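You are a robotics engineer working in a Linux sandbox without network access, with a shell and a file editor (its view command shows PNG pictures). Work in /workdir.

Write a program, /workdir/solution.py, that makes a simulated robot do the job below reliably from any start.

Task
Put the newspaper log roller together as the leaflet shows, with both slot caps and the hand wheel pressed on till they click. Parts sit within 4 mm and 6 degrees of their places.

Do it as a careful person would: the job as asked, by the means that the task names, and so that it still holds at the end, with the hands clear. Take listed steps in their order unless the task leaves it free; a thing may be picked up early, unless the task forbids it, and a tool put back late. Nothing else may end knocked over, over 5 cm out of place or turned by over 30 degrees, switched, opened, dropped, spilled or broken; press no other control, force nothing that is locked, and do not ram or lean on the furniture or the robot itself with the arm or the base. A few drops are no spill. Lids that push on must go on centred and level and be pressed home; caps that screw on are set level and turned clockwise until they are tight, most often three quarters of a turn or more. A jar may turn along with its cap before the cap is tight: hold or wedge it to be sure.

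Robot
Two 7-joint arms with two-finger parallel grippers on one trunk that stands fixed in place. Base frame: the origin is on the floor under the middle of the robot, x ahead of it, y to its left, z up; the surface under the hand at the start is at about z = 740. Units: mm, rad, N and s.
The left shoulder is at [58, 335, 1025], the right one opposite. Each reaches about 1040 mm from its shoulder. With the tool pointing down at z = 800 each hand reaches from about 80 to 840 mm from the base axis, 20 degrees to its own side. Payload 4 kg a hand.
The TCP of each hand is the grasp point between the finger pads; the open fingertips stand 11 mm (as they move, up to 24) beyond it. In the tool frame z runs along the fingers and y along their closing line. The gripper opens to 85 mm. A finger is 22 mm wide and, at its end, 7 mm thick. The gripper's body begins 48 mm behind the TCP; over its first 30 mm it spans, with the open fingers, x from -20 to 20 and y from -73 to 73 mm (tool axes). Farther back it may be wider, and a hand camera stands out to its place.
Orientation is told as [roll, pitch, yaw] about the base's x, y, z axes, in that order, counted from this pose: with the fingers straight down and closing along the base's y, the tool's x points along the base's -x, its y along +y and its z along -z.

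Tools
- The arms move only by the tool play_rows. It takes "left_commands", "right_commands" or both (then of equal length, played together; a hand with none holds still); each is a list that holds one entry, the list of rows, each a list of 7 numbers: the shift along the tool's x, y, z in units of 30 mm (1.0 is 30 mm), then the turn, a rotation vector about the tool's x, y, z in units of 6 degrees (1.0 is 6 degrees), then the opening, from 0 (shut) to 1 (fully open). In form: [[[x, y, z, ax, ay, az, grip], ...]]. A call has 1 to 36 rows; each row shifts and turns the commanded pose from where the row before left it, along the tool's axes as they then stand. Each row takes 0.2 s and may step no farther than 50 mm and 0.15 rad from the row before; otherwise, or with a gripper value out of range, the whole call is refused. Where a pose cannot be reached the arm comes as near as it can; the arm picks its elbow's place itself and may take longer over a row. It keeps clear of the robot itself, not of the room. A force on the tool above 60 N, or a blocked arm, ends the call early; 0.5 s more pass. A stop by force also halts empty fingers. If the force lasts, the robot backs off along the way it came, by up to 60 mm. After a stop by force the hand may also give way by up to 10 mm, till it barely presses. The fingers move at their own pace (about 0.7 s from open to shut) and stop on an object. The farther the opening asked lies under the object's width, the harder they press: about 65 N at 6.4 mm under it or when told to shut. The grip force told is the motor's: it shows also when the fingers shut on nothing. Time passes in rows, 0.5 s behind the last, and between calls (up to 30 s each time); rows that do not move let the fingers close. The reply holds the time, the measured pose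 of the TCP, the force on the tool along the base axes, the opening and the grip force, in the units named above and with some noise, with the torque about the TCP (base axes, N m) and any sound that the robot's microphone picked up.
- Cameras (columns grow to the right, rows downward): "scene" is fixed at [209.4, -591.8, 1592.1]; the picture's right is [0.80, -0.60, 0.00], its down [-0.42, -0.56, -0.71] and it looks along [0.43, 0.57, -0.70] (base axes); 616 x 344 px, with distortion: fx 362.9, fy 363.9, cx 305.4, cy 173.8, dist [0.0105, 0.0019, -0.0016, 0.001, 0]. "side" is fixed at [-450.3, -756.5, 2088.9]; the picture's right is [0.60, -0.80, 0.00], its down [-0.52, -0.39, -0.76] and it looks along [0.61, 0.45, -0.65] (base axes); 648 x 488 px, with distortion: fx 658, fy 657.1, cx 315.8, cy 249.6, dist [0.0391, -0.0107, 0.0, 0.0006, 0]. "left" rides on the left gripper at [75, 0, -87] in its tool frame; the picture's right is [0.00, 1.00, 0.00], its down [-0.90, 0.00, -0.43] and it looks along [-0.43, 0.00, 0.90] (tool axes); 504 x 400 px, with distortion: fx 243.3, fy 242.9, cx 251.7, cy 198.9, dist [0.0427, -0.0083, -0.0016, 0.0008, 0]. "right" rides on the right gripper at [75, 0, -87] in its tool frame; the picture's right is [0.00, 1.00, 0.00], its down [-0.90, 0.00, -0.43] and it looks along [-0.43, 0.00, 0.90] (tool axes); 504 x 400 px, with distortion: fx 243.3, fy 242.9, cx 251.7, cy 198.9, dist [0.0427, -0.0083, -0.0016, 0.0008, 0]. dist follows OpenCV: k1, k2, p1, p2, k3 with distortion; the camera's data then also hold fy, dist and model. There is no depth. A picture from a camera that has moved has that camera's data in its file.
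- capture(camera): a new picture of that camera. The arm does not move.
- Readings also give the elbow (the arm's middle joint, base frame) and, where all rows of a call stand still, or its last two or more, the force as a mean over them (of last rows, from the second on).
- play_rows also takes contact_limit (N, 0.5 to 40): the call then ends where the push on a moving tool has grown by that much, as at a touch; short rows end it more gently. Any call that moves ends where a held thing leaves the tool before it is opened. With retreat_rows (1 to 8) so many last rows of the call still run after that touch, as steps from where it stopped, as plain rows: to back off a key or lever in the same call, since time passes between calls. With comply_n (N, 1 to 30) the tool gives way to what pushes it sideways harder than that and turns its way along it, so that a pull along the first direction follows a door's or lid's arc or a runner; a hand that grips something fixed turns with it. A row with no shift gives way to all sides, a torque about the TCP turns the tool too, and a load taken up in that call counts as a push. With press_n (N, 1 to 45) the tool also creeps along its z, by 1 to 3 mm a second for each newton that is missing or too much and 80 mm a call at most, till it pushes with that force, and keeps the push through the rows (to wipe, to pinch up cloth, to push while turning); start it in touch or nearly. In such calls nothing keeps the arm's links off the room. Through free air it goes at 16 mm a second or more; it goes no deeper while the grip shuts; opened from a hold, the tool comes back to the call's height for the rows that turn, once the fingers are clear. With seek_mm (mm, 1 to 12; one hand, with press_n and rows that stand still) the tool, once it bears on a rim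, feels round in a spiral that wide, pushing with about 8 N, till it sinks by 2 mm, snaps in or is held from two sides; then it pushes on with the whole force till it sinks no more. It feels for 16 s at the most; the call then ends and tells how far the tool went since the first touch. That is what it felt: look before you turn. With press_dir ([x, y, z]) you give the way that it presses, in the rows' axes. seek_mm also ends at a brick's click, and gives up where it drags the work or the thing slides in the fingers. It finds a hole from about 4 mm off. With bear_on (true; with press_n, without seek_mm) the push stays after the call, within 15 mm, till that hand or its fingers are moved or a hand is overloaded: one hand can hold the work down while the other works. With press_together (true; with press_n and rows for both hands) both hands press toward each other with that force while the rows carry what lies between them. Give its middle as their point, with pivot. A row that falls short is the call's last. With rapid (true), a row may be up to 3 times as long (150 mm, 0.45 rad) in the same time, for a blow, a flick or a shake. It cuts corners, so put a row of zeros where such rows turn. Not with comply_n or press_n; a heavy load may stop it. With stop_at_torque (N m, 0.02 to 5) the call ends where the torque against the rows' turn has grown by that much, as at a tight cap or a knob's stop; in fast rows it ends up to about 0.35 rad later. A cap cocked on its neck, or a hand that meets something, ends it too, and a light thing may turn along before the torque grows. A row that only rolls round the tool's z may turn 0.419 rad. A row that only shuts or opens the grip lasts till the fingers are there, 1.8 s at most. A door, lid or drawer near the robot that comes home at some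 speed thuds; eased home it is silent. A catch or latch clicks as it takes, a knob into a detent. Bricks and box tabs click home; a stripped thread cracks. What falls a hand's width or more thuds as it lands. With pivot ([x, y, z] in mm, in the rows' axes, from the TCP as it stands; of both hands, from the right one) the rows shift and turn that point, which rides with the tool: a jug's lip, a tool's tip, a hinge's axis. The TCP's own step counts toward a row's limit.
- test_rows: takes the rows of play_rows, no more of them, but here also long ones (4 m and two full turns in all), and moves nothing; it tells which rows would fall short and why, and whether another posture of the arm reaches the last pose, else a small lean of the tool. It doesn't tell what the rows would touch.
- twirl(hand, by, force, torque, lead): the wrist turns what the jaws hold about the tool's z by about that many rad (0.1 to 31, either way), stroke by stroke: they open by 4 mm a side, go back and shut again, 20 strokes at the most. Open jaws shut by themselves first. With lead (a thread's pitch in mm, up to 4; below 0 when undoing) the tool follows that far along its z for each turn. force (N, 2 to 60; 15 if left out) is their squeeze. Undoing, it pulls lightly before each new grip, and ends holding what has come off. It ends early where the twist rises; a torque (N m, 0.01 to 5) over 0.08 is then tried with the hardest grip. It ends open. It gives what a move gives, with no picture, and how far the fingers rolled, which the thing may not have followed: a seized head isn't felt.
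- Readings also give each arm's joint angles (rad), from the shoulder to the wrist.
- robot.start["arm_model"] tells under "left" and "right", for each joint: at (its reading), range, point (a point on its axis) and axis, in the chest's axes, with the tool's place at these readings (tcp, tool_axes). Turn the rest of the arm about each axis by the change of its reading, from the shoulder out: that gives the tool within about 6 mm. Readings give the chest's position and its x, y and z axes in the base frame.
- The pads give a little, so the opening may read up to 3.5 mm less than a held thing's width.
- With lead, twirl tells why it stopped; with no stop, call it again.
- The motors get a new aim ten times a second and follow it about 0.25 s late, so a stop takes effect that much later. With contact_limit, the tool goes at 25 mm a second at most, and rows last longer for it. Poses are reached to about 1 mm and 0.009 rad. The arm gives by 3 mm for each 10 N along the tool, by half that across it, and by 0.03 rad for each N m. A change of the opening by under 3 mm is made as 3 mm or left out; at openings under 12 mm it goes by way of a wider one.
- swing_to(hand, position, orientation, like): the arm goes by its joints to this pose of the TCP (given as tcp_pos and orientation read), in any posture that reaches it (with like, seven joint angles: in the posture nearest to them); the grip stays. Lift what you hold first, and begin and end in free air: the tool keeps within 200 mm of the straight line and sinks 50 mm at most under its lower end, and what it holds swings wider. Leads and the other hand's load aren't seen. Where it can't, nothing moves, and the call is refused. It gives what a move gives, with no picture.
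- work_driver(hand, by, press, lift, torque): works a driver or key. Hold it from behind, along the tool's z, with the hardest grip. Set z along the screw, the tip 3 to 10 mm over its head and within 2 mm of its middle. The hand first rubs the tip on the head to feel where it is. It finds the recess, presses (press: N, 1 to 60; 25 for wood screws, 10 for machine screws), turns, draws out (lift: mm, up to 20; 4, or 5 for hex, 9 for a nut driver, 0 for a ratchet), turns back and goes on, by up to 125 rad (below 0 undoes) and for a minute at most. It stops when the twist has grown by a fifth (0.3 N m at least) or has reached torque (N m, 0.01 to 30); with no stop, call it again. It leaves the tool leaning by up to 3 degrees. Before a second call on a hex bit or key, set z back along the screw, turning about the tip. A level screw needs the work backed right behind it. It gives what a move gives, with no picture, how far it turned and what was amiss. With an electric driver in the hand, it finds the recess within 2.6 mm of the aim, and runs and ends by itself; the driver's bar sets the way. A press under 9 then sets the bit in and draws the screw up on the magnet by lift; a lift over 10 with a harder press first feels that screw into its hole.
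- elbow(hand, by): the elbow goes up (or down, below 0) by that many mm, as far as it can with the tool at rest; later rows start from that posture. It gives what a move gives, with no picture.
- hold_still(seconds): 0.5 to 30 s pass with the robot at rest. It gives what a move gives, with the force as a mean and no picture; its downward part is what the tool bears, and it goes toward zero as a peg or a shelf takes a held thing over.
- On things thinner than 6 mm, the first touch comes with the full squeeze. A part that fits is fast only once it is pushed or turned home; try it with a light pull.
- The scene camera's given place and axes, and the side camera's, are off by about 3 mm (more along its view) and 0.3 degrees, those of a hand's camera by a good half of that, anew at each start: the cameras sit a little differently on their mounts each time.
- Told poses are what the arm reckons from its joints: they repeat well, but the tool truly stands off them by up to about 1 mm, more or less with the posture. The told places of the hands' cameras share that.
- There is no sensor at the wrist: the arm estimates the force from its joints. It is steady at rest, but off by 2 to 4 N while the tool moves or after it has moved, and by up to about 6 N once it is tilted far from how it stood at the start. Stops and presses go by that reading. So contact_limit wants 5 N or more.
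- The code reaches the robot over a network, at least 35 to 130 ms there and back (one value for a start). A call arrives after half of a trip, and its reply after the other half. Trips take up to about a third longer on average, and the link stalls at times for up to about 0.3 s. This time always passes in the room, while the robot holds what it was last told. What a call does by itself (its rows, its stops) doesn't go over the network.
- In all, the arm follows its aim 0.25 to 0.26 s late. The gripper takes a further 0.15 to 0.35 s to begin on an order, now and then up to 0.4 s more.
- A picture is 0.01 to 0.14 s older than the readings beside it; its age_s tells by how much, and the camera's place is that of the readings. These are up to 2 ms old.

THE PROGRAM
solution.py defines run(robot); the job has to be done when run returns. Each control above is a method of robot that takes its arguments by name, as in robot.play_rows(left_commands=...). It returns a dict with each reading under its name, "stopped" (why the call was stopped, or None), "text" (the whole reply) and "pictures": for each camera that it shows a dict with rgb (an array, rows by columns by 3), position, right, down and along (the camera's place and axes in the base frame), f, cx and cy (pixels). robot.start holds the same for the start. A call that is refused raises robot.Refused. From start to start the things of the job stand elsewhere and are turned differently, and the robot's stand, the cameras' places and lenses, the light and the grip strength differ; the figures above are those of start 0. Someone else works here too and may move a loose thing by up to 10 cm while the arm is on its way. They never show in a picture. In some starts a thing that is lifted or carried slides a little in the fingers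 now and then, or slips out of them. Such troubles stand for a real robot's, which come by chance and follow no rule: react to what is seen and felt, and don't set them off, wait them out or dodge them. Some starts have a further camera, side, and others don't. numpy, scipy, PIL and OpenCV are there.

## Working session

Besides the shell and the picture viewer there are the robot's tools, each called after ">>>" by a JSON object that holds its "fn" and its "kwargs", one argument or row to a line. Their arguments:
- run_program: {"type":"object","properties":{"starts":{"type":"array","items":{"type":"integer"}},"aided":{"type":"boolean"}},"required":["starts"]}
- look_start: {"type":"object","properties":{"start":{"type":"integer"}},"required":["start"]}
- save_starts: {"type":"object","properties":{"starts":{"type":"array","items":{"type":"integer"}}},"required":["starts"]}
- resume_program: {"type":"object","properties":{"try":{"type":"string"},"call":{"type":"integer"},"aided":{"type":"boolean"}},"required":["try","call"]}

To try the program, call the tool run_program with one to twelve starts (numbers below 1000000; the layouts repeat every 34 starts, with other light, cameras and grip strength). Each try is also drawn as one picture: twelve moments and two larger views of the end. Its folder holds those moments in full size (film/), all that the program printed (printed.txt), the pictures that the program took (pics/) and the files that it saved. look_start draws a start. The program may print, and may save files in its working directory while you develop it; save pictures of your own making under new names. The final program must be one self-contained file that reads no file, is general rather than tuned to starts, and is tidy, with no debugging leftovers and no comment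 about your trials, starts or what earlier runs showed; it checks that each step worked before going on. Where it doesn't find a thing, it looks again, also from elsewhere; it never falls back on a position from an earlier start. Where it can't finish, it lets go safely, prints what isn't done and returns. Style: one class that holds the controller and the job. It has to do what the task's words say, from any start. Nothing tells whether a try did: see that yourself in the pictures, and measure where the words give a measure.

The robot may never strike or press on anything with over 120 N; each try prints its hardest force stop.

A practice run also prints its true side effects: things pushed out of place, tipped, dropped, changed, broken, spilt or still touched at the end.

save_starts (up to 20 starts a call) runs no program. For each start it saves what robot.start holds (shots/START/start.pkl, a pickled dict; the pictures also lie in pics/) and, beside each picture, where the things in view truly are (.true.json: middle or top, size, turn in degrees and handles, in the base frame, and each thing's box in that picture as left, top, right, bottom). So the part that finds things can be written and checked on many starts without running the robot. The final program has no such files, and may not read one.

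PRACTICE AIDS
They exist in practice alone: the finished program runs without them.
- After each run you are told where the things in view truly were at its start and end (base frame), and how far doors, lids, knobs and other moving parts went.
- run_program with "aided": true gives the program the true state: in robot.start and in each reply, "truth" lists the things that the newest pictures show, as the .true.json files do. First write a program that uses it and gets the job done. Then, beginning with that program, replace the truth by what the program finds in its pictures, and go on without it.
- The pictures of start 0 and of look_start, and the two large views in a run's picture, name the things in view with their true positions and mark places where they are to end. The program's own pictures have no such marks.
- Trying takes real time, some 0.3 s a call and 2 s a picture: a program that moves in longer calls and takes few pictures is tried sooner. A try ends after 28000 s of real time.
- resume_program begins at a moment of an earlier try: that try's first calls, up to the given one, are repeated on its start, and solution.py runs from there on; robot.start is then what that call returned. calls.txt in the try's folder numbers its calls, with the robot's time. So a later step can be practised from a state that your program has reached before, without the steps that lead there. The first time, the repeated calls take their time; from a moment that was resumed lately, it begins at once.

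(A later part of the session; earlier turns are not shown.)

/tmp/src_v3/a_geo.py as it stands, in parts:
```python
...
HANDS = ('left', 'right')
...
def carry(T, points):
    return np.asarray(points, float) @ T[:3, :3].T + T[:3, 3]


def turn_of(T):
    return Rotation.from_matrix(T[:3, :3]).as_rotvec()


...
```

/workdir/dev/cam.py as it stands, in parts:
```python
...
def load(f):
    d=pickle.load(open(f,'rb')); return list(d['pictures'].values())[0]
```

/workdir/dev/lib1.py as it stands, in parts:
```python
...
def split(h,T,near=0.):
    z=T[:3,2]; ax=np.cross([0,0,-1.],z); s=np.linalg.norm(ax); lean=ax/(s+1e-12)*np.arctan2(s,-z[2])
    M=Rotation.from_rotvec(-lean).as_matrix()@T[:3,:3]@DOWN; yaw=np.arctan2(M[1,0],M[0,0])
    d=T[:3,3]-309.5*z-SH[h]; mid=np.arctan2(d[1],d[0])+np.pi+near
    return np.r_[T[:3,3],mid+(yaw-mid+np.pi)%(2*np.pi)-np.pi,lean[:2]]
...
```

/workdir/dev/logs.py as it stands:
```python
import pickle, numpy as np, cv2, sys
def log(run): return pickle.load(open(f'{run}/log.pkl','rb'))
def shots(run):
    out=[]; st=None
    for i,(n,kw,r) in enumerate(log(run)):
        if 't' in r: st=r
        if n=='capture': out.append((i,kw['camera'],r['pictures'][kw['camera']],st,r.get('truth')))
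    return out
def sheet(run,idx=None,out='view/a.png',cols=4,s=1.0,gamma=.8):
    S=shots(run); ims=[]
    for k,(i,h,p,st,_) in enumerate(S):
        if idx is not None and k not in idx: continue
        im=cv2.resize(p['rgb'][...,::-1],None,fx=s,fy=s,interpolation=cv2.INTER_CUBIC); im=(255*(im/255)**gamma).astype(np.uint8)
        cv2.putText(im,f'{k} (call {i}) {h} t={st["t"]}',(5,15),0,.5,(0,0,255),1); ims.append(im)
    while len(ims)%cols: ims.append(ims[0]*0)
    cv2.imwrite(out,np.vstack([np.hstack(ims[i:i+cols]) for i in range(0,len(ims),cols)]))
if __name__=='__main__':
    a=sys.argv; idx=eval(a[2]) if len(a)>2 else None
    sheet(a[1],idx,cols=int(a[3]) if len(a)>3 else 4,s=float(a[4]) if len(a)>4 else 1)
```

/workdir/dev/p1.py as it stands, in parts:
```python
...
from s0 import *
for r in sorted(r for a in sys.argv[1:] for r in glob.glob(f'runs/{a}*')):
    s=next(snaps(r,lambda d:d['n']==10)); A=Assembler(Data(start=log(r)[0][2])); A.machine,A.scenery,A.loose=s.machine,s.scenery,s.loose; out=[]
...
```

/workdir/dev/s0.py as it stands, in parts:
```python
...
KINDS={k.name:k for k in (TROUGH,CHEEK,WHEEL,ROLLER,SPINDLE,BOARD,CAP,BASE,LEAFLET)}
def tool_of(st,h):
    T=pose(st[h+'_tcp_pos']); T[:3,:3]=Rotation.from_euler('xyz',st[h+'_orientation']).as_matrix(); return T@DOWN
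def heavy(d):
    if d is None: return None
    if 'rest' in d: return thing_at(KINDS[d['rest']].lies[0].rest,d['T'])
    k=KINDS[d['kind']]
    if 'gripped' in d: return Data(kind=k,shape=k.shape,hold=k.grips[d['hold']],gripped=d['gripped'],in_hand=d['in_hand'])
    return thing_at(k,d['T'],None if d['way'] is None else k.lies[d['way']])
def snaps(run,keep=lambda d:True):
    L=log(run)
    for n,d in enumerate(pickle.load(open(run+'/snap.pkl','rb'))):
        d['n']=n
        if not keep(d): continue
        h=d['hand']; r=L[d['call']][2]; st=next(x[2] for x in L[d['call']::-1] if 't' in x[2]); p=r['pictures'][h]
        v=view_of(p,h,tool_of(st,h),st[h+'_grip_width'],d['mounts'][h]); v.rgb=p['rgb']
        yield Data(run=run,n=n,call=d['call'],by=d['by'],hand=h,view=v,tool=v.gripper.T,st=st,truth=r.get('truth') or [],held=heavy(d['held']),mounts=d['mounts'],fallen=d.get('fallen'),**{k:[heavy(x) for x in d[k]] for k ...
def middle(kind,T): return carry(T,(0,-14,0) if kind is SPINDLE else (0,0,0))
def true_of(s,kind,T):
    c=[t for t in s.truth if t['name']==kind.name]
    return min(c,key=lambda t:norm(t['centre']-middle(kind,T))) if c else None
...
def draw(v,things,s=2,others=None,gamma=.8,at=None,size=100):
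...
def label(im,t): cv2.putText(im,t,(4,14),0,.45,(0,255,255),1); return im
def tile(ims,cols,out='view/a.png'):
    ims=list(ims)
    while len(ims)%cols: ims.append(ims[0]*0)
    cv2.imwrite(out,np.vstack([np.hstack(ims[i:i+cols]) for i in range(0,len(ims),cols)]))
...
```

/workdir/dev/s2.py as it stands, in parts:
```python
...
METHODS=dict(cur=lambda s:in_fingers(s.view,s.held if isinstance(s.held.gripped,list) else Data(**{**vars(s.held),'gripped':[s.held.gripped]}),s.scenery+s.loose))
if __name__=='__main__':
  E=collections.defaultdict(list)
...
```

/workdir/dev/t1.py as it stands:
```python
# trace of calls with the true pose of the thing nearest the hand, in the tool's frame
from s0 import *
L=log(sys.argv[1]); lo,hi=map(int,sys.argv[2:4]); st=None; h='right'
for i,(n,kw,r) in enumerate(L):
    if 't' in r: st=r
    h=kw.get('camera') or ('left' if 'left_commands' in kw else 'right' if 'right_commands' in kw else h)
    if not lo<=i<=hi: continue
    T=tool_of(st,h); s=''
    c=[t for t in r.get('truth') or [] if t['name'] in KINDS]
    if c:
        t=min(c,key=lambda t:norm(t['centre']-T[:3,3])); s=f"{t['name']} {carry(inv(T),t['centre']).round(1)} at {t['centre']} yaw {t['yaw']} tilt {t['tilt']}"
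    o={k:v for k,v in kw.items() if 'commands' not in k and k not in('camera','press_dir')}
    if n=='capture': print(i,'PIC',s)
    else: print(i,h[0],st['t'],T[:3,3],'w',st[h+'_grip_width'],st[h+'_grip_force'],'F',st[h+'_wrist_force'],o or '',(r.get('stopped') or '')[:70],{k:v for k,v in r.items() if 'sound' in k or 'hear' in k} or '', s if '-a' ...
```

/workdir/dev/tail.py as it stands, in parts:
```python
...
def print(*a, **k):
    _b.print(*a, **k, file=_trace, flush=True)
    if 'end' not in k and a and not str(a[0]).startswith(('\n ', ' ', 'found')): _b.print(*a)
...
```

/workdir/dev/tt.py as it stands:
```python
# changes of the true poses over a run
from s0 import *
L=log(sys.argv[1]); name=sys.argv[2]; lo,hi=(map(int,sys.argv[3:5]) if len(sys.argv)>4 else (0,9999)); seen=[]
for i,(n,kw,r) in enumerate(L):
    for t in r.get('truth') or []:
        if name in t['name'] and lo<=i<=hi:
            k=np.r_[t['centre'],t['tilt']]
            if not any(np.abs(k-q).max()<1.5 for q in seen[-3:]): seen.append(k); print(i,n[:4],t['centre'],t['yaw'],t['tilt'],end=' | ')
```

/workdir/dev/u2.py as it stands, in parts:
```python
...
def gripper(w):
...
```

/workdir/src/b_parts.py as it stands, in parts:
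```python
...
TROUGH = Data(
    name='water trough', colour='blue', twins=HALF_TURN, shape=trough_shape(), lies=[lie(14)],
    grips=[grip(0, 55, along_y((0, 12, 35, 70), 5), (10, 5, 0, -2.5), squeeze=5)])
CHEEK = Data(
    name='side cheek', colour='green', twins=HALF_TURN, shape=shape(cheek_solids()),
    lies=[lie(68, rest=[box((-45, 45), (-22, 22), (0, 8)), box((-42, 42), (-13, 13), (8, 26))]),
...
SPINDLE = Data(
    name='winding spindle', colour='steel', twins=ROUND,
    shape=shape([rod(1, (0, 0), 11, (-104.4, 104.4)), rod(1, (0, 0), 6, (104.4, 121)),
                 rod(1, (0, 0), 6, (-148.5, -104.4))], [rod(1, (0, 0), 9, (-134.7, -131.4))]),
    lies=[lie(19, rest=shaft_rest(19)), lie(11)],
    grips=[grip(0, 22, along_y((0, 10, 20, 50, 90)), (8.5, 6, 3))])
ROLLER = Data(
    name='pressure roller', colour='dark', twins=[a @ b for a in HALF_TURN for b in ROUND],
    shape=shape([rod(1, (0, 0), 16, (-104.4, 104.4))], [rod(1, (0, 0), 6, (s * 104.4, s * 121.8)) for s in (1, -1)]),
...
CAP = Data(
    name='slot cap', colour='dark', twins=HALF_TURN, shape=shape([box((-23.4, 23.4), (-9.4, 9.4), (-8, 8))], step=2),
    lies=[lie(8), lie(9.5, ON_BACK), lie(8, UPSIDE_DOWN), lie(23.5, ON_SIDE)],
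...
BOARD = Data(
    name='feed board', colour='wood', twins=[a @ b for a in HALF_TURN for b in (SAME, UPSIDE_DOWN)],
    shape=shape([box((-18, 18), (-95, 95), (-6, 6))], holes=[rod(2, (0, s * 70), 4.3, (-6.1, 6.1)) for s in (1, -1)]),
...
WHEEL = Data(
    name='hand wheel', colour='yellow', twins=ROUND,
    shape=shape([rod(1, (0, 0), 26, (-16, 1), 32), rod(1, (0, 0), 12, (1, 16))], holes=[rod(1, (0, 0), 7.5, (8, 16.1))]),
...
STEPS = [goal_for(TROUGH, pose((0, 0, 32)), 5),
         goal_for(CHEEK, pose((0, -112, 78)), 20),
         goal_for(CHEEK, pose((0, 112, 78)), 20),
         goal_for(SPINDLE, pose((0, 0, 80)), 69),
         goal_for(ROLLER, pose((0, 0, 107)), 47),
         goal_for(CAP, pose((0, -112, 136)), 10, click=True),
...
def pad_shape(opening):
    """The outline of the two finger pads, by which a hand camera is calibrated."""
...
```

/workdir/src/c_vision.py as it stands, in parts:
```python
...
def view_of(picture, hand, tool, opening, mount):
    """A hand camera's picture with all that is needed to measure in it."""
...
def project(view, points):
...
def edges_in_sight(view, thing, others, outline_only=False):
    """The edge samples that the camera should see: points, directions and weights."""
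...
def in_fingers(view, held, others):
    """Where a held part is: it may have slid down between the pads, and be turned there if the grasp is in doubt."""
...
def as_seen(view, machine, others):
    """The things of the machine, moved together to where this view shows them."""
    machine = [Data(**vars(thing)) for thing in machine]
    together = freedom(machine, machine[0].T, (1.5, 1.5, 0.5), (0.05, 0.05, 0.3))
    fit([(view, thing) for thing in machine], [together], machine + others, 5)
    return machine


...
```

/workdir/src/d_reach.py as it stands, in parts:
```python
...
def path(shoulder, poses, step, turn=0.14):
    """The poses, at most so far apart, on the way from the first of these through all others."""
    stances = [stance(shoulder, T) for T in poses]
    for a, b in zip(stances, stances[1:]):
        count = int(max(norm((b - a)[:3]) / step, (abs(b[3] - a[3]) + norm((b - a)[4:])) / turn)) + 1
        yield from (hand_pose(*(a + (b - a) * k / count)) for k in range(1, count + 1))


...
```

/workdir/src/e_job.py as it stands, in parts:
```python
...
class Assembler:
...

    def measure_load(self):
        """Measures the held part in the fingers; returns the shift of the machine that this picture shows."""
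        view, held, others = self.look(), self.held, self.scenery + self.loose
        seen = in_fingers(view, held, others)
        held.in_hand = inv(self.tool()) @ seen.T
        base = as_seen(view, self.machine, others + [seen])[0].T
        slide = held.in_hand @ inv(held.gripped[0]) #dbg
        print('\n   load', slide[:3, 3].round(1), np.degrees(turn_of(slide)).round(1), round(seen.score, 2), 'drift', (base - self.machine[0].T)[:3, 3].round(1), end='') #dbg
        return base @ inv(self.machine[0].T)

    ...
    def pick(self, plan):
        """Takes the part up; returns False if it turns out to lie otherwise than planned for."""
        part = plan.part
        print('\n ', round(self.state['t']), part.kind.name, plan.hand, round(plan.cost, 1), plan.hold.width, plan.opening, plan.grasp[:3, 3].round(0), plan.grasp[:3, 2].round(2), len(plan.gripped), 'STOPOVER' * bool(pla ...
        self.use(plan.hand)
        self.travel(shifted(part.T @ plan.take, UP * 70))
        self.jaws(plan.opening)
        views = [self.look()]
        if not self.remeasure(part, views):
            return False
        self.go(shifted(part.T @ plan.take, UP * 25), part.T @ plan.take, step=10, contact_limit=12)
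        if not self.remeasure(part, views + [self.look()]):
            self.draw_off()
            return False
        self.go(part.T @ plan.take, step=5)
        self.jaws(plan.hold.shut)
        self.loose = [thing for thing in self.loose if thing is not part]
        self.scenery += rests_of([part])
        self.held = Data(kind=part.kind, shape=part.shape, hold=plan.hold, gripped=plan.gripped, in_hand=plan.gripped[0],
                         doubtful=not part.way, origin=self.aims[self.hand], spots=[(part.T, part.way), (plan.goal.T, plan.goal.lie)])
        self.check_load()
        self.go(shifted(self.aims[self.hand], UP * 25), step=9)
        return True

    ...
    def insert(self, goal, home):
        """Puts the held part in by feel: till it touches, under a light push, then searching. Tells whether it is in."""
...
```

```bash
cd /workdir; cat > dev/al.py <<'E'
# true misalignment of each part just before it is inserted
from s0 import *
PL={'water trough':[(0,0,32)],'side cheek':[(0,-112,78),(0,112,78)],'winding spindle':[(0,-14,80)],'pressure roller':[(0,0,107)],'slot cap':[(0,-112,136),(0,112,136)],'feed board':[(-60,0,69)],'hand wheel':[(0,-151,80)]}
DEP={s.kind.name:-s.way*(s.depth+7) for s in STEPS}; res={}
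for r in sorted(r for a in sys.argv[1:] for r in glob.glob(f'runs/{a}*')):
    L=log(r); S=pickle.load(open(r+'/snap.pkl','rb')); p=S[-1]['machine'][0]['T'][:3,3]; b=np.array([round((p[0]-640)/50)*50+640,round(p[1]/50)*50,740.]); done=set()
    for d in S:
        i=d['call']
        if d['by']!='measure_load' or L[i+2][1].get('contact_limit')!=8 or len(d['machine']) in done: continue
        done.add(len(d['machine'])); k=d['held']['kind']; st=STEPS[len(d['machine'])-1]; want=b+st.T[:3,3]+DEP[k]+((0,-14,0) if st.kind is SPINDLE else 0)
        c=[t for t in L[i+1][2].get('truth') or [] if t['name']==k]
        if not c: continue
        t=min(c,key=lambda t:norm(t['centre']-want)); e=t['centre']-want
        if norm(e)<20: res.setdefault(k,[]).append((r[5:8]+'_'+r.split('start')[1],e))
for k,v in res.items():
    E=np.array([e for _,e in v]); print(k,len(E),'mean',E.mean(0),'sd',E.std(0),' '.join(f'{n}:{e.astype(int).tolist()}'.replace(' ','') for n,e in v if np.abs(e[[0,2] if k=='hand wheel' else [0,1]]).max()>1.5 or np.abs(e).max()>2.5))
E
python3 dev/al.py 018; python3 dev/al.py 020
```

```text
water trough 8 mean [ 0.2  0.5 -0.5] sd [0.8 0.7 1.5] 018_10:[0,1,3] 018_7:[2,1,0]
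side cheek 15 mean [ 0.1  0.9 -1.4] sd [0.9 0.6 1. ] 018_10:[-2,1,-4] 018_3:[0,2,-1] 018_7:[2,2,-2]
winding spindle 7 mean [ 0.6  1.9 -0.6] sd [1.  1.  1.4] 018_11:[0,2,-1] 018_3:[2,2,0] 018_7:[1,4,-3] 018_8:[0,2,-1] 018_9:[2,1,-1]
pressure roller 6 mean [ 0.7  0.3 -1.2] sd [0.9 1.1 0.7] 018_11:[2,1,-2] 018_7:[1,2,-1]
slot cap 12 mean [1.2 1.  0.8] sd [0.9 0.8 0.6] 018_11:[2,1,1] 018_7:[2,2,1] 018_7:[2,3,1] 018_9:[3,1,2]
feed board 6 mean [ 0.3  0.5 -1.7] sd [0.9 0.5 3.3] 018_7:[0,0,-9] 018_9:[2,1,0]
hand wheel 5 mean [ 0.4  0.  -0.2] sd [0.8 0.  0.7] 
water trough 10 mean [-0.4  0.6 -0.1] sd [1.1 1.6 2.4] 020_15:[-3,2,6] 020_17:[-1,-2,1] 020_19:[1,4,-2]
side cheek 20 mean [-0.2  0.6 -0.8] sd [1.2 1.  2.5] 020_13:[-2,1,-1] 020_13:[-2,1,-1] 020_14:[0,0,-10] 020_18:[2,2,3] 020_18:[-1,2,-1] 020_19:[0,3,-1] 020_22:[-2,0,1] 020_22:[-3,0,-2]
winding spindle 9 mean [0.6 1.1 0.2] sd [1.1 0.7 0.9] 020_14:[2,0,2] 020_18:[1,2,0] 020_19:[2,2,-1] 020_20:[1,2,0]
pressure roller 9 mean [ 0.1  0.3 -0.6] sd [0.9 0.7 0.8] 020_16:[0,2,0] 020_21:[2,0,1]
slot cap 18 mean [0.7 0.6 0.8] sd [1.2 0.7 1.1] 020_14:[-1,2,0] 020_17:[3,0,3] 020_19:[0,2,-1] 020_20:[3,1,2] 020_21:[2,0,1] 020_21:[2,0,0]
feed board 8 mean [0.1 0.2 0. ] sd [0.8 1.2 1.9] 020_13:[-1,2,0] 020_14:[2,0,-1] 020_17:[0,-2,3] 020_21:[0,0,-4]
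hand wheel 7 mean [ 0.3 -0.6 -0.4] sd [0.5 1.  0.9] 020_14:[0,-3,0] 020_17:[0,0,-2]
```

```bash
cd /workdir; cat > dev/w3.py <<'E'
from s0 import *
ims=[]
for s in snaps(sys.argv[1],lambda d:d['by']=='measure_load' and int(sys.argv[2])<=d['call']<=int(sys.argv[3])):
    s.held.doubtful=False; o=s.scenery+s.loose; p=in_fingers(s.view,s.held,o); m=as_seen(s.view,s.machine,o+[p]); t=true_of(s,p.kind,p.T)
    print(s.call,p.T[:3,3],t and (t['centre'],t['tilt']),m[0].T[:3,3]); ims.append(label(draw(s.view,[p]+m,3,at=p.T[:3,3],size=100),str(s.call)))
tile(ims[:6],3)
E
python3 dev/w3.py runs/020_start22 50 90
```

```text
58 [ 641.7 -111.9  871.3] ([640.0, -112.0, 873.0], 0) [639.6   1.4 740.7]
60 [ 638.1 -109.4  843.9] ([638.0, -110.0, 845.0], 0) [640.5   0.3 740.4]
62 [ 642.2 -111.5  845.8] ([640.0, -111.0, 847.0], 1) [640.8   0.3 740.5]
80 [641.2 112.6 869.9] ([638.0, 113.0, 869.0], 0) [640.6   0.3 739.5]
82 [639.5 111.7 840. ] ([637.0, 112.0, 843.0], 0) [640.3   0.2 739.4]
84 [640.  111.4 849. ] ([638.0, 112.0, 848.0], 0) [640.5   0.4 739.1]
86 [641.9 112.5 844.9] ([638.0, 113.0, 843.0], 0) [640.4   0.3 739.5]
```

View /workdir/view/a.png

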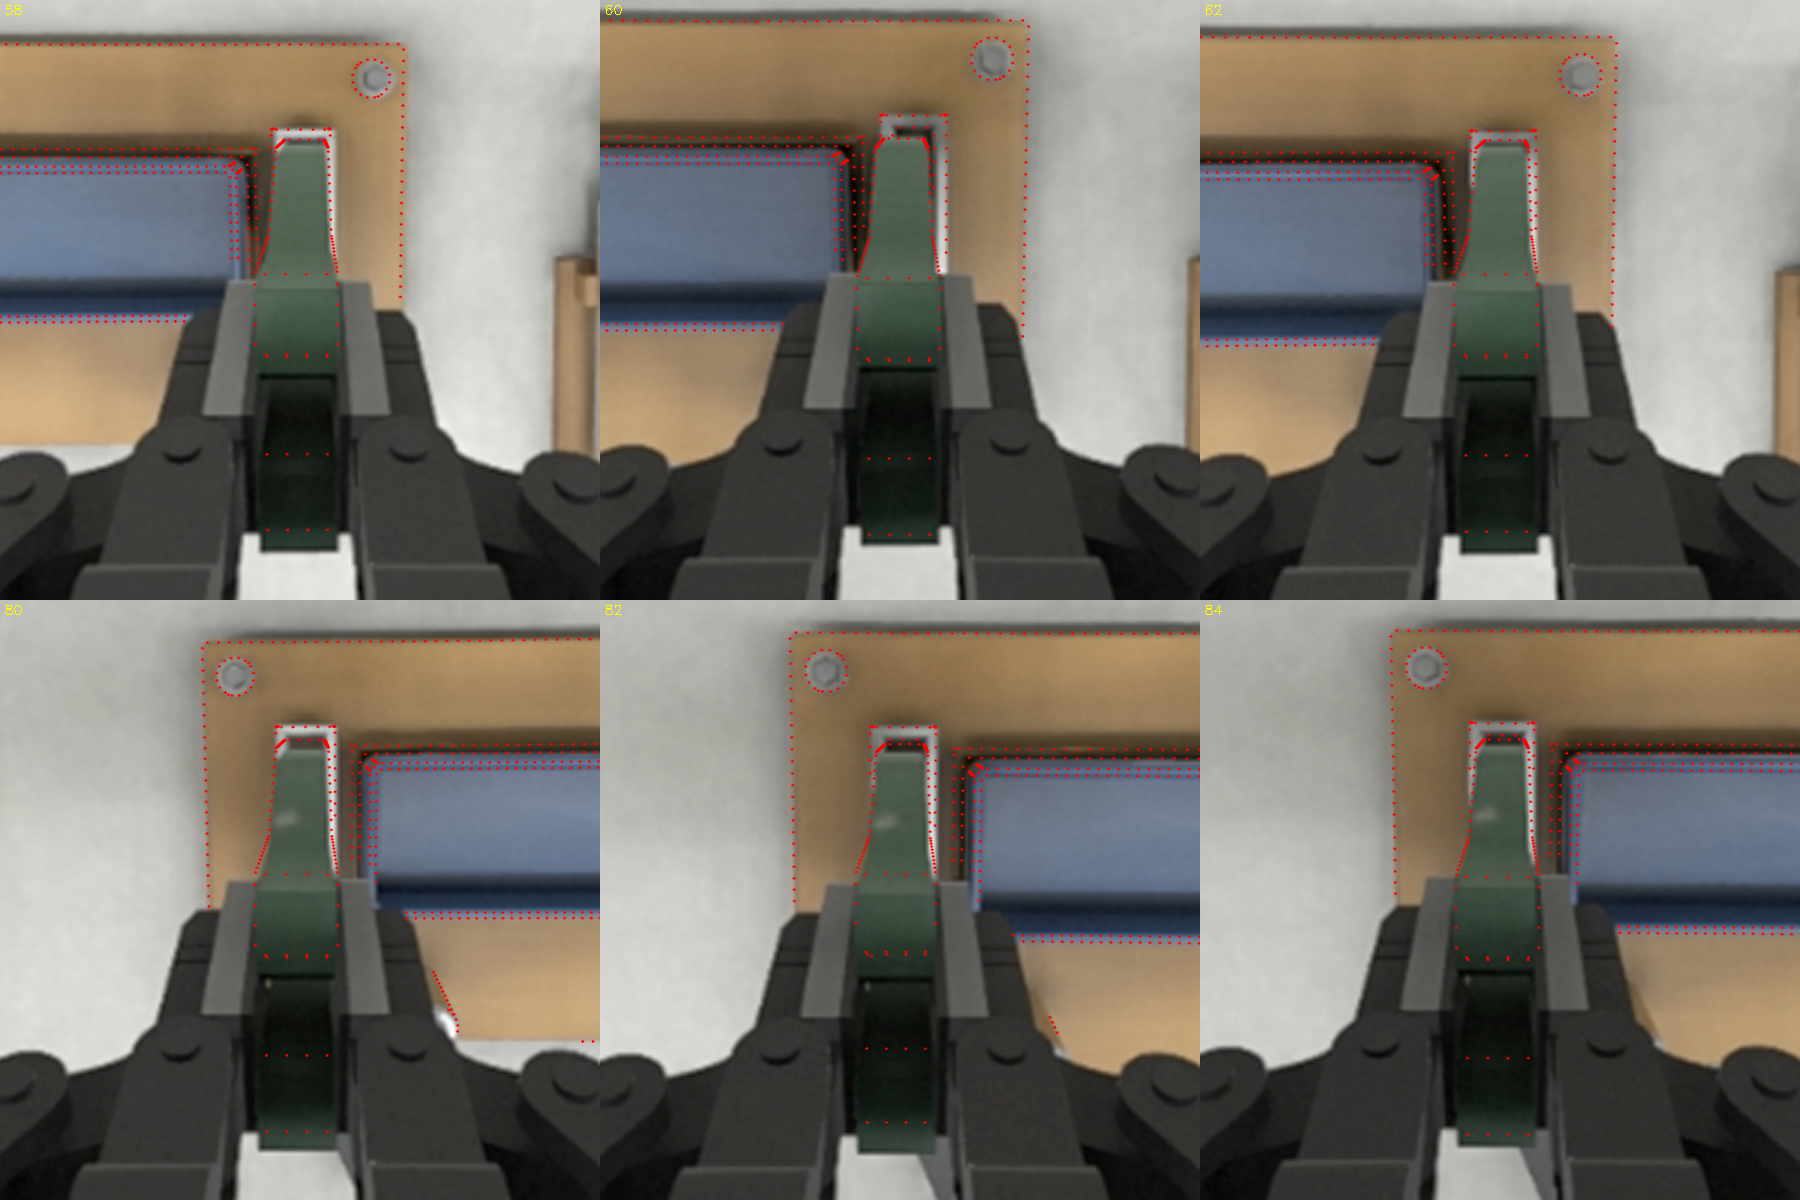

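```bash
cd /workdir; cat > dev/mk_load.py <<'E'
# collects the measure_load pictures of aided runs with the true pose into one file
from s0 import *
out=[]
for r in sorted(r for a in sys.argv[1:] for r in glob.glob(f'runs/{a}*')):
    L=log(r); S=pickle.load(open(r+'/snap.pkl','rb')); p=S[-1]['machine'][0]['T'][:3,3]; b=np.array([round((p[0]-640)/50)*50+640,round(p[1]/50)*50,740.])
    for d in S:
        if d['by']!='measure_load' or 'hold' not in d['held']: continue
        h=d['hand']; x=L[d['call']][2]; st=next(y[2] for y in L[d['call']::-1] if 't' in y[2]); T=tool_of(st,h)
        c=[t for t in x.get('truth') or [] if t['name']==d['held']['kind']]
        if not c: continue
        t=min(c,key=lambda t:norm(t['centre']-T[:3,3]))
        if norm(t['centre']-T[:3,3])>120: continue
        out.append(dict(d,run=r[5:8]+'_'+r.split('start')[1],pic=x['pictures'][h],tool=T,width=st[h+'_grip_width'],true=t,base=b))
pickle.dump(out,open('/tmp/loads.pkl','wb')); print(len(out))
E
python3 dev/mk_load.py 019 02; python3 - <<'E'
import pickle
S=pickle.load(open('/workdir/runs/018_start6/snap.pkl','rb')); print([ (d['by'],list(d['held'])) for d in S if d['held']][:3])
E
cat > dev/bl.py <<'E'
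# benchmark of the in-hand measurement
from s0 import *
from multiprocessing import Pool
DATA=pickle.load(open('/tmp/loads.pkl','rb'))
def item(d):
    v=view_of(d['pic'],d['hand'],d['tool'],d['width'],d['mounts'][d['hand']]); v.rgb=d['pic']['rgb']
    held=heavy(d['held']); held.doubtful=False
    return v,held,[heavy(x) for x in d['machine']],[heavy(x) for x in d['scenery']+d['loose']]
def one(i):
    d=DATA[i]; v,held,machine,o=item(d); t0=time.time()
    p=in_fingers(v,held,o); dt=time.time()-t0; m=as_seen(v,machine,o+[p]); k=held.kind; c=np.array(d['true']['centre'])
    drift=m[0].T@inv(machine[0].T); goal=STEPS[len(machine)-1].T[:3,3]
    e=(middle(k,p.T)-carry(m[0].T,goal))-(c-d['base']-goal)
    nominal=middle(k,d['tool']@held.gripped[0])
    return dict(i=i,kind=k.name,run=d['run'],call=d['call'],e=e,own=middle(k,p.T)-c,true_slide=d['tool'][:3,:3].T@(c-nominal),tilt=d['true']['tilt'],dt=dt,est_tilt=np.degrees(np.arccos(min(1,abs(p.T[2,2])))),score=p.score)
if __name__=='__main__':
    want=sys.argv[1] if len(sys.argv)>1 else ''
    with Pool(2) as P: R=P.map(one,[i for i,d in enumerate(DATA) if want in d['held']['kind']])
    pickle.dump(R,open('/tmp/bl.pkl','wb'))
    for k in KINDS:
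        Q=[r for r in R if r['kind']==k]
        if not Q: continue
        ok=[r for r in Q if r['tilt']<3 or 87<r['tilt']<93]; E=np.array([r['e'] for r in ok]); O=np.array([r['own'] for r in ok]); S=np.array([r['true_slide'] for r in ok]); ax=[0,2] if 'wheel' in k else [0,1]
        print(f"{k[-7:]} n{len(ok)} rel {E.mean(0)}+-{E.std(0)} own {O.mean(0)}+-{O.std(0)} slide {np.median(S,0)}+-{S.std(0)} >1.5:{(np.abs(E[:,ax]).max(1)>1.5).mean():.2f} {np.mean([r['dt'] for r in Q]):.2f}s")
        bad=[r for r in Q if np.abs(r['e'][ax]).max()>2.5 or np.abs(r['e']).max()>3.5]
        print('     ',len(bad),' '.join(f"{r['i']}={r['run']}:{r['e'].round().astype(int).tolist()}".replace(' ','')+(f"t{r['tilt']}/{r['est_tilt']:.0f}" if 2<r['tilt']<87 else '') for r in bad[:14]))
E
time python3 dev/bl.py
```

```text
305
[('measure_load', ['T', 'kind', 'way', 'gripped', 'in_hand', 'hold']), ('measure_load', ['T', 'kind', 'way', 'gripped', 'in_hand', 'hold']), ('place', ['T', 'kind', 'way', 'gripped', 'in_hand', 'hold'])]
 trough n33 rel [-0.  -0.8  0.7]+-[0.7 1.3 1.5] own [ 0.2 -0.4  0.3]+-[0.6 1.1 1.7] slide [-0.9  0.1  0.6]+-[1.1 0.6 1.8] >1.5:0.39 0.16s
      6 140=020_15:[-1,1,4]t12/8 230=020_19:[-1,-3,2] 232=020_19:[-1,-3,2] 268=020_21:[-1,-3,1] 288=020_22:[-1,-3,0] 290=020_22:[0,-3,2]
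e cheek n67 rel [-0.2 -0.4  0.8]+-[1.9 1.  2.8] own [0.3 0.1 0.8]+-[1.8 0.7 2.6] slide [-0.5  0.2  0.4]+-[2.1 0.7 4.4] >1.5:0.31 0.10s
      18 111=020_14:[0,0,15] 112=020_14:[1,0,10] 113=020_14:[0,0,9] 208=020_18:[-2,-2,-6] 211=020_18:[-9,-3,-3]t7/1 212=020_18:[-8,-2,2] 213=020_18:[-7,-1,0] 214=020_18:[-7,-1,-3] 233=020_19:[1,-3,1] 234=020_19:[1,-3,0] 295=020_22:[3,-1,1] 298=020_22:[4,-1,2] 299=020_22:[9,-1,0]t9/0 300=020_22:[9,-1,-1]t11/2
d wheel n21 rel [-0.1  0.3  0.5]+-[0.6 0.8 0.6] own [0.2 0.5 0.5]+-[0.3 0.7 0.4] slide [0.3 0.1 0.1]+-[0.6 0.3 0.3] >1.5:0.05 0.10s
      0 
 roller n25 rel [-0.  -0.6  0.6]+-[0.4 0.7 0.6] own [-0.1  0.3  0.7]+-[0.7 0.9 0.5] slide [-0.7  0.2  0.6]+-[0.6 0.3 0.3] >1.5:0.20 0.09s
      2 15=019_10:[0,0,4] 16=019_10:[-1,-1,4]
spindle n30 rel [-0.3 -3.9  0.2]+-[0.8 5.7 1.1] own [-0.4 -3.6  0.3]+-[0.8 5.6 1.2] slide [-0.1 -0.2  0.7]+-[5.9 0.4 2.3] >1.5:0.47 0.11s
      9 7=019_10:[0,-16,1] 8=019_10:[0,-15,0] 9=019_10:[-1,-15,1] 10=019_10:[0,-15,1] 11=019_10:[1,-15,3] 12=019_10:[0,-15,1] 13=019_10:[1,-3,0] 14=019_10:[1,-3,-1] 237=020_19:[-2,-3,3]
d board n15 rel [ 0.1 -0.1 -0.8]+-[0.5 1.3 0.7] own [ 0.3  0.1 -0.5]+-[0.4 1.1 0.9] slide [-0.6  0.3  0.4]+-[1.4 0.3 0.5] >1.5:0.27 0.13s
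      3 201=020_17:[1,3,-1] 285=020_21:[0,-1,5]t4/0 287=020_21:[0,1,4]t4/0
lot cap n45 rel [-0.7 -0.4 -0.7]+-[0.9 0.8 1. ] own [-0.2 -0.1 -0.7]+-[1.  0.7 1.1] slide [-0.3 -0.1  0.3]+-[0.9 0.7 0.6] >1.5:0.20 0.07s
      5 197=020_17:[-3,1,-3] 199=020_17:[-3,0,-2] 200=020_17:[-3,0,-3] 242=020_19:[0,-3,1] 243=020_19:[0,-3,1]
real	1m24.315s
user	2m32.220s
sys	0m2.700s
```

```bash
cd /workdir; python3 - <<'E'
import sys; sys.path.insert(0,'dev')
from s0 import *
R=pickle.load(open('/tmp/bl.pkl','rb')); D=pickle.load(open('/tmp/loads.pkl','rb'))
for run in dict.fromkeys(r['run'] for r in R):
    Q=[r for r in R if r['run']==run]; d=D[Q[0]['i']]; T=d['machine'][0]['T']
    s=f"{run} base {T[:3,3]-d['base']} yaw {np.degrees(turn_of(T))[2]:.2f}"
    for h in HANDS:
        q=[r for r in Q if D[r['i']]['hand']==h and np.abs(r['own']).max()<3]
        if q: B=np.array([r['own']-r['e'] for r in q]); O=np.array([r['own'] for r in q]); s+=f" | {h[0]} seen {B.mean(0)}+-{B.std(0)} own {O.mean(0)} mount {d['mounts'][h][:3,3]}"
    print(s)
E
```

```text
019_10 base [-0.2  0.1  0. ] yaw -0.01 | l seen [0.6 0.5 0.1]+-[0.4 0.3 0.3] own [ 0.8  0.1 -0. ] mount [ 0.4 -0.7 -2.9] | r seen [-0.3  0.3  0.1]+-[0.7 0.2 0.2] own [-0.2 -1.2 -0.3] mount [-1.6 -1.8  0.3]
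019_11 base [ 1.2 -0.1  0. ] yaw -0.19 | l seen [ 1.4 -0.1 -0.1]+-[0.1 0.1 0.1] own [1.  0.2 0.4] mount [ 0.1  2.4 -0.2]
019_6 base [0.1 1.7 0. ] yaw 0.02 | l seen [0.6 1.7 0.1]+-[0.2 0.3 0.3] own [0.  1.  0.1] mount [ 0.4  1.2 -0.6] | r seen [ 0.2  1.3 -0. ]+-[0.4 0.5 0.3] own [-0.1  1.   0.2] mount [ 0.6  1.2 -0.7]
020_13 base [-1.3  1.   0. ] yaw -0.02 | l seen [-1.3  0.7  0.1]+-[0.4 0.4 0.3] own [-0.3 -0.3 -0.1] mount [ 0.4 -1.8 -2.4] | r seen [-1.   0.6  0.1]+-[0.4 0.2 0.1] own [-0.5  0.1 -0. ] mount [ 0.3 -2.5 -0.2]
020_14 base [ 1.4 -0.3  0. ] yaw 0.04 | l seen [0.8 0.1 0.1]+-[0.6 0.3 0.5] own [0.3 0.3 0.3] mount [-0.3 -0.2 -1.2] | r seen [ 0.5  0.  -0.2]+-[0.5 0.5 0.5] own [0.1 0.2 0.2] mount [-0.4 -0.3 -2. ]
020_15 base [0.3 0.3 0. ] yaw -0.05 | l seen [ 0.4 -0.2 -0.1]+-[0.3 0.2 0.4] own [ 0.3 -0.3  0.4] mount [ 1.9  0.6 -3.5] | r seen [-0.2  0.8  0. ]+-[0.6 0.9 0.1] own [-0.3  0.6  0.5] mount [2.3 1.  0.4]
020_16 base [1.3 1.7 0. ] yaw 0.01 | l seen [ 0.9  1.1 -0.3]+-[0.3 0.3 0.3] own [0.5 0.4 0.4] mount [ 0.1  2.1 -3.9] | r seen [0.5 1.7 0.2]+-[0.2 0.3 0.2] own [0.3 0.6 0.5] mount [1.8 0.8 0.7]
020_17 base [ 0.  -0.3  0. ] yaw -0.01 | l seen [-0.  -0.3  0. ]+-[0.6 0.4 0.7] own [-1.   1.  -1.3] mount [-0.2 -0.4 -0.4] | r seen [ 0.1 -0.6 -0.1]+-[0.3 0.4 0.2] own [ 0.1 -0.7  0.4] mount [-1.2 -0.3  0.2]
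020_18 base [0.4 1.3 0. ] yaw 0.19 | l seen [-0.2  0.9  0.2]+-[0.7 0.5 0.3] own [-0.7 -0.4 -0.5] mount [-1.2 -1.4  3. ] | r seen [0.4 0.7 0.1]+-[0.2 0.4 0.3] own [0.3 0.2 0.3] mount [-1.4 -0.1 -1.1]
020_19 base [0.3 1.1 0. ] yaw -0.14 | l seen [0.9 0.7 0.4]+-[0.4 0.5 0.2] own [ 1.1 -1.5  1.4] mount [-1.   0.9 -0.2] | r seen [-0.4  1.6  0.1]+-[0.3 0.2 0. ] own [-1.3  0.8  0.6] mount [ 1.1 -1.1 -1.4]
020_20 base [ 0.9 -0.   0. ] yaw -0.03 | l seen [0.4 0.2 0.1]+-[0.3 0.3 0.4] own [ 0.3 -0.5 -0.3] mount [-0.7  1.4 -3.3] | r seen [ 0.7 -0.5  0.1]+-[0.3 0.4 0.2] own [ 0.4 -0.7  0.4] mount [-0.4 -0.  -0.1]
020_21 base [ 1.5 -0.2  0. ] yaw 0.02 | l seen [ 1.   0.2 -0.6]+-[0.6 0.4 0.2] own [0.6 0.3 0.4] mount [ 2.4  0.2 -4.2] | r seen [ 0.5 -0.2 -0.4]+-[0.7 0.5 0.5] own [-0.3 -0.8 -0.7] mount [ 0.4  1.9 -2.1]
020_22 base [0.8 0.8 0. ] yaw 0.02 | l seen [0.4 0.7 0. ]+-[0.4 0.5 0.6] own [ 0.7 -0.9  0.2] mount [ 1.6 -1.3 -2.7]
```

```bash
cd /workdir; cat > dev/w4.py <<'E'
from bl import *
ims=[]; Z=int(sys.argv[1])
for i in map(int,sys.argv[2:]):
    d=DATA[i]; v,held,machine,o=item(d); p=in_fingers(v,held,o); m=as_seen(v,machine,o+[p])
    pads=Data(shape=pad_shape(v.opening),T=v.gripper.T); g=v.gripper; im=draw(v,[p]+m,Z); v.gripper=None
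    P,_,_=edges_in_sight(v,pads,[]); v.gripper=g
    for u in project(v,P): cv2.circle(im,tuple(np.round(((u+.5)*Z-.5)*16).astype(int)),12,(0,255,255),-1,cv2.LINE_AA,4)
    print(i,d['run'],d['width'],p.T[:3,3],d['true']['centre'],m[0].T[:3,3]-d['base'], (inv(d['tool'])@p.T@inv(held.gripped[0]))[:3,3])
    ims.append(label(im[40*Z:340*Z,:],str(i)))
tile(ims,1)
E
python3 dev/w4.py 3 232 234
```

```text
232 020_19 55.0 [690.5   0.6 784.4] [690.0, 2.0, 782.0] [1.3 1.6 0.5] [-1.1  0.3  3.6]
234 020_19 12.1 [ 691.3 -111.1  845.8] [690.0, -109.0, 845.0] [0.5 0.6 0.4] [ 0.6  0.2 -0. ]
```

View /workdir/view/a.png

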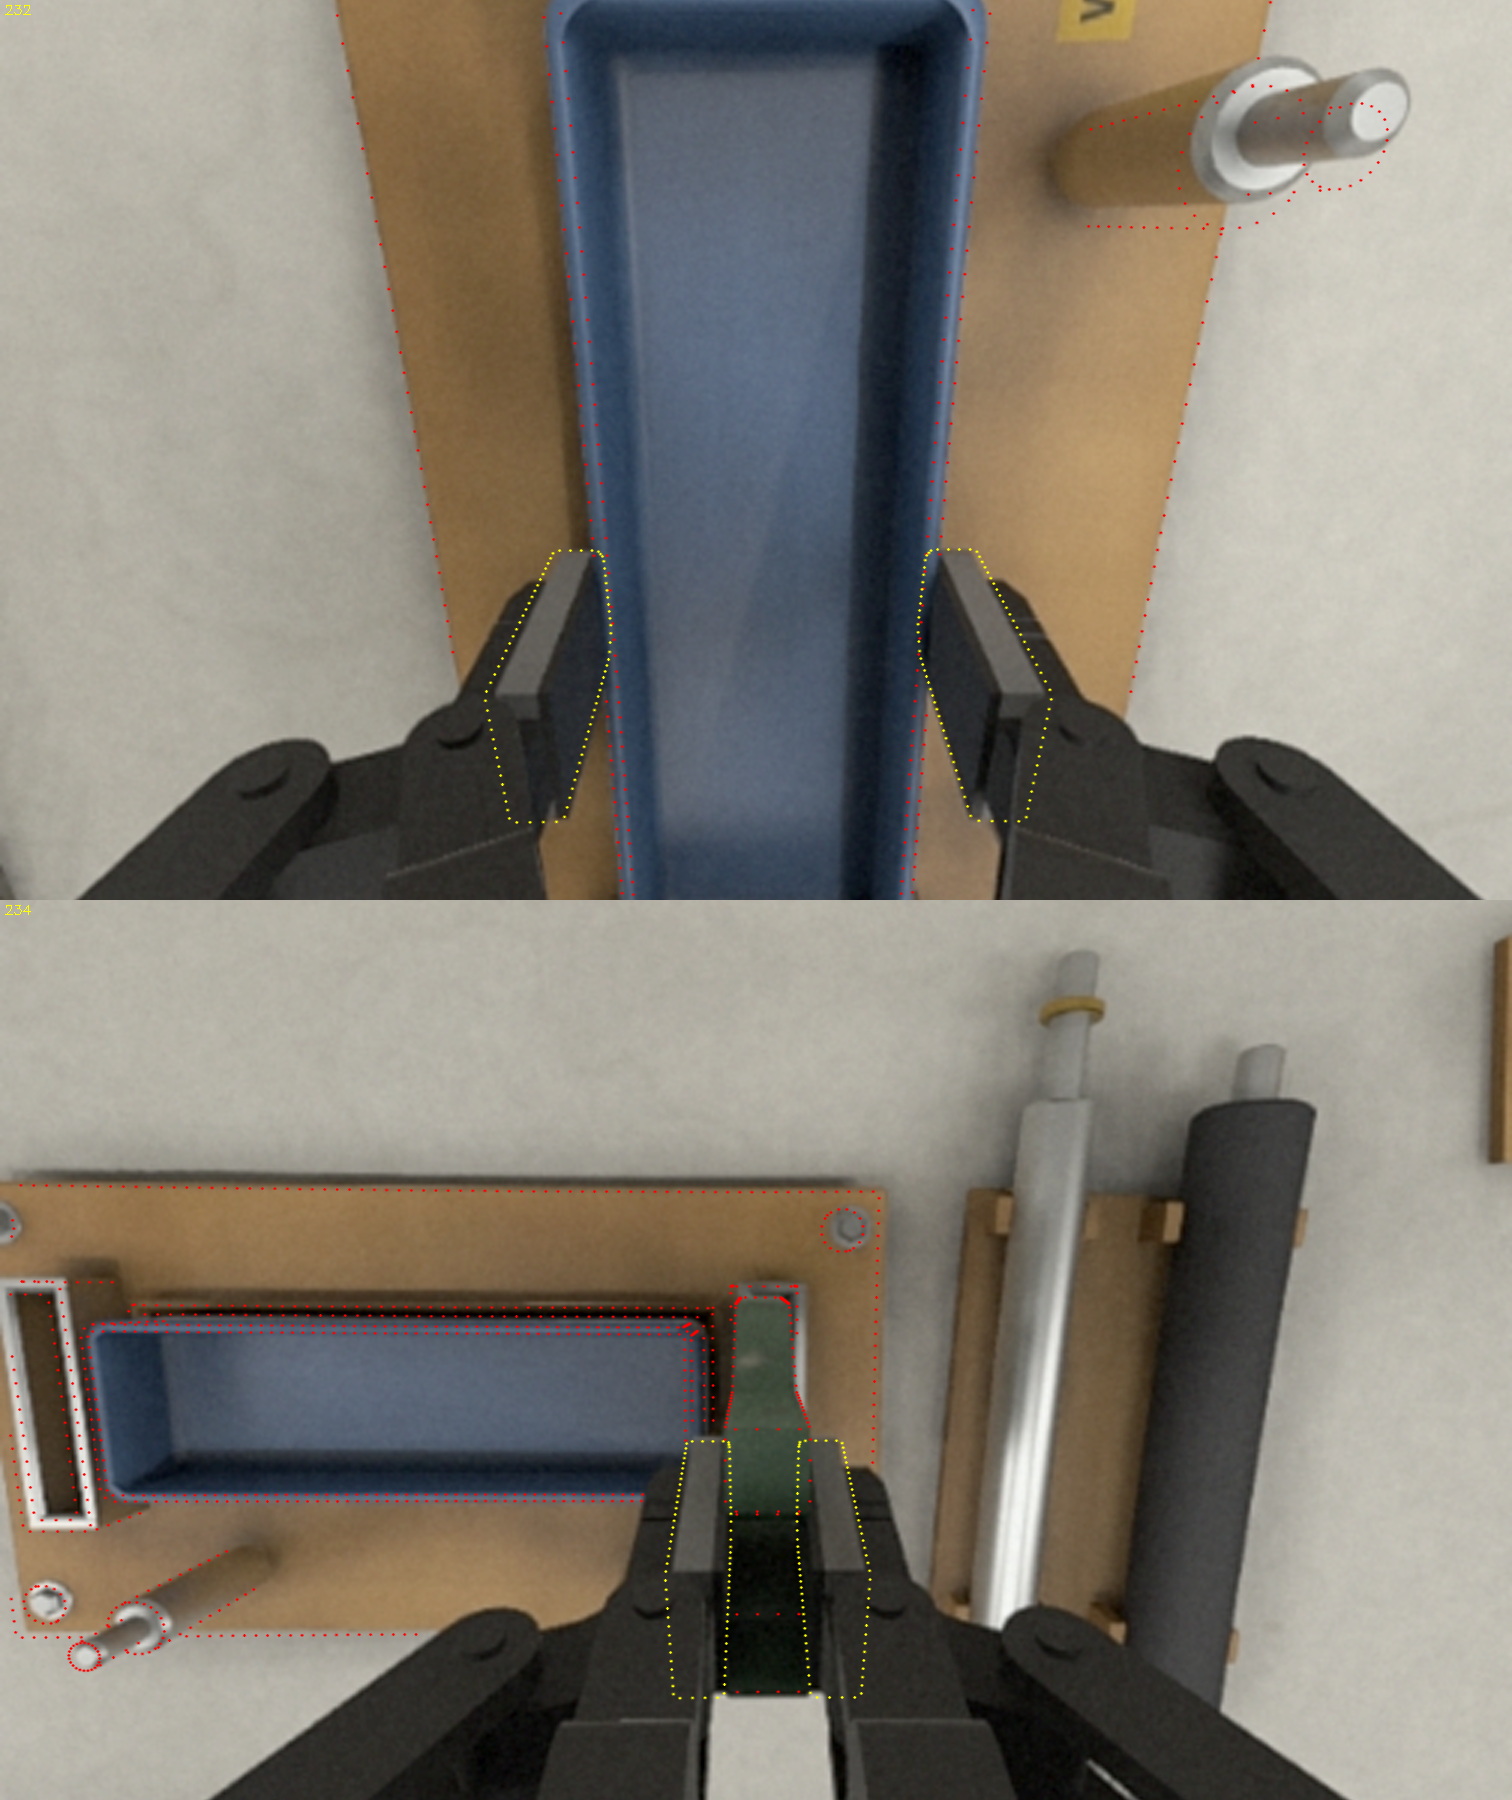

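```bash
cd /workdir; grep -A100 "feed board left" runs/020_start19/trace.txt | cut -c1-230 | grep -v "^$" | head -22; python3 dev/tt.py runs/020_start19 board; echo; python3 dev/t1.py runs/020_start19 305 345 | cut -c1-200 | head -24; grep -A3 "hand wheel right" runs/020_start21/trace.txt | cut -c1-200 | head -8; grep -A3 "hand wheel right" runs/020_start18/trace.txt | cut -c1-200 | head -8;
```

```text
  355 feed board left 5.7 36 62 [  0. -12. -19.] [0. 0. 1.] 1 
   seen 0.83 0.99 [1.  0.3]   seen 0.89 0.98 [0.2 0. ]the feed board has left the fingers; looking again
 TROUBLE 374.8 stopped in row 21 (left hand): the held thing left the tool; the commanded pose is now the measured one None 0.0 188
found [('wheel', [805.0, -374.0, 772.0], 0, 0.84), ('board', [510.0, 178.0, 746.0], 0, 0.92)]
  440 feed board left 2.7 36 62 [  0. -12. -19.] [0. 0. 1.] 1 
   seen 0.82 0.99 [1. 0.]   seen 0.89 0.98 [0.3 0.1]the feed board has left the fingers; looking again
 TROUBLE 457.8 stopped in row 7 (left hand): the held thing left the tool; the commanded pose is now the measured one None 0.0 231
found [('wheel', [805.0, -374.0, 772.0], 0, 0.82), ('board', [515.0, 110.0, 746.0], 0, 0.88)]
  524 feed board right 2.2 36 62 [  0. -12. -19.] [0. 0. 1.] 1 
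   seen 0.82 0.99 [3.1 0. ]   seen 0.89 0.98 [0.3 0. ]the feed board has left the fingers; looking again
 TROUBLE 546.1 stopped in row 3 (right hand): the held thing left the tool; the commanded pose is now the measured one None 0.0 274
found [('wheel', [805.0, -374.0, 772.0], 0, 0.82), ('board', [515.0, 113.0, 746.0], 0, 0.87)]
  605 feed board right 2.2 36 62 [  0. -12. -19.] [0. 0. 1.] 1 
   seen 0.83 1.0 [2.1 0.1]the feed board is no longer where it was; looking again
 TROUBLE 622.9 None None 62.8 313
the left hand did not arrive (None); looking again
 TROUBLE 675.1 None None 85.0 339
the left hand did not arrive (None); looking again
 TROUBLE 678.0 None None 85.0 342
the left hand did not arrive (None); looking again
 TROUBLE 681.7 None None 85.0 346
the left hand did not arrive (None); looking again
0 star [656.0, 525.0, 746.0] 157.0 0 | 186 play [656.0, 525.0, 771.0] 158.0 0 | 187 play [508.0, 179.0, 746.0] 105.0 0 | 229 play [509.0, 179.0, 771.0] 105.0 0 | 230 play [514.0, 111.0, 746.0] 99.0 0 | 273 play [513.0, 113.0, 746.0] 95.0 0 | 311 play [560.0, 30.0, 746.0] 95.0 0 | 
305 l 604.9 [505.6 142.9 903. ] w 85.0 0.0 F [-0.2, -0.2, 0.6]    
306 PIC feed board [-31.4  -1.4 156.9] at [513.0, 113.0, 746.0] yaw 95.0 tilt 0
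307 l 610.6 [ 329.3  480.1 1059.3] w 85.0 0.0 F [0.0, 1.3, 1.1]    
308 r 618.0 [513.9 125.  835.5] w 85.0 0.1 F [-2.9, -0.1, 1.0]    
309 r 619.4 [513.7 124.7 835.1] w 62.4 0.0 F [-2.6, 0.2, 0.8]    
310 PIC feed board [-11.8  -2.2  89.1] at [513.0, 113.0, 746.0] yaw 95.0 tilt 0
311 r 622.9 [513.6 125.1 769.5] w 62.8 2.1 F [0.1, -0.2, 7.4] {'contact_limit': 12}   
312 PIC feed board [-98.9  37.4  24. ] at [560.0, 30.0, 746.0] yaw 95.0 tilt 0
313 r 624.9 [513.8 125.2 769.1] w 68.2 0.0 F [-0.8, 0.3, 1.1]    
314 r 626.1 [512.5 125.3 790.1] w 68.2 0.0 F [-0.1, -0.8, -0.1]    
315 r 627.0 [511.8 125.4 834.9] w 68.2 0.1 F [-0.3, 1.1, 0.4]    
316 r 628.4 [511.7 125.3 835. ] w 85.0 0.1 F [-0.7, 1.0, 0.8]    
317 r 634.2 [ 474.5 -240.4 1069.8] w 85.0 0.0 F [-2.0, -1.5, 0.4]    
318 PIC slot cap [ 171.1 -127.7  234.4] at [690.0, -112.0, 876.0] yaw 90.0 tilt 0
319 r 636.9 [ 650.5 -259.9 1066.9] w 85.0 0.0 F [-1.2, 0.8, 0.9]    
320 PIC slot cap [ -11.8 -147.1  195.2] at [690.0, -112.0, 876.0] yaw 90.0 tilt 0
321 r 640.0 [ 618.8  -20.2 1084.1] w 85.0 0.0 F [-1.6, -2.3, -0.5]    
322 PIC slot cap [-78.5  91.1 205.7] at [690.0, -112.0, 876.0] yaw 90.0 tilt 0
323 r 642.2 [ 525.    39.7 1068.2] w 85.0 0.0 F [0.2, -1.9, 0.3]    
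324 PIC slot cap [121.3 -73.4 222.3] at [690.0, 113.0, 876.0] yaw 90.0 tilt 0
325 r 645.9 [561.1 -31.  959.8] w 85.0 0.1 F [-0.4, 1.1, 1.1]    
326 PIC slot cap [-48.6 148.7  75.7] at [690.0, -112.0, 876.0] yaw 90.0 tilt 0
327 r 651.6 [ 330.5 -480.9 1059.5] w 85.0 0.1 F [-0.8, -1.3, -0.1]    
328 l 653.6 [ 434.6  469.4 1069.9] w 85.0 0.0 F [0.4, 0.9, 0.1]    
  451 hand wheel right 3.2 52 78 [ 0. -8.  9.] [ 0.  0. -1.] 1 
the hand wheel is no longer where it was; looking again
 TROUBLE 465.0 None None 78.4 249
found [('wheel', [615.0, -387.0, 772.0], 0, 0.84)]
--
  506 hand wheel right 3.2 52 78 [ 0. -8.  9.] [ 0.  0. -1.] 1 
the hand wheel is no longer where it was; looking again
 TROUBLE 517.9 None None 78.4 278
  495 hand wheel right 3.0 52 78 [ 0. -8. -9.] [0. 0. 1.] 1 
   seen 0.67 0.83 [1.6 1.3]the hand wheel is no longer where it was; looking again
 TROUBLE 506.9 None None 78.0 257
found [('wheel', [551.0, -468.0, 772.0], 0, 0.77)]
--
  549 hand wheel right 3.0 52 78 [ 0. -8. -9.] [0. 0. 1.] 1 
   seen 0.66 0.81 [0.9 0.1]   seen 0.59 0.45 [0.8 0.8]
   load [-0.3 -0.1 -0.4] [ 0. -0. -0.] 0.7 drift [-0.7 -0.1  0.6]
```

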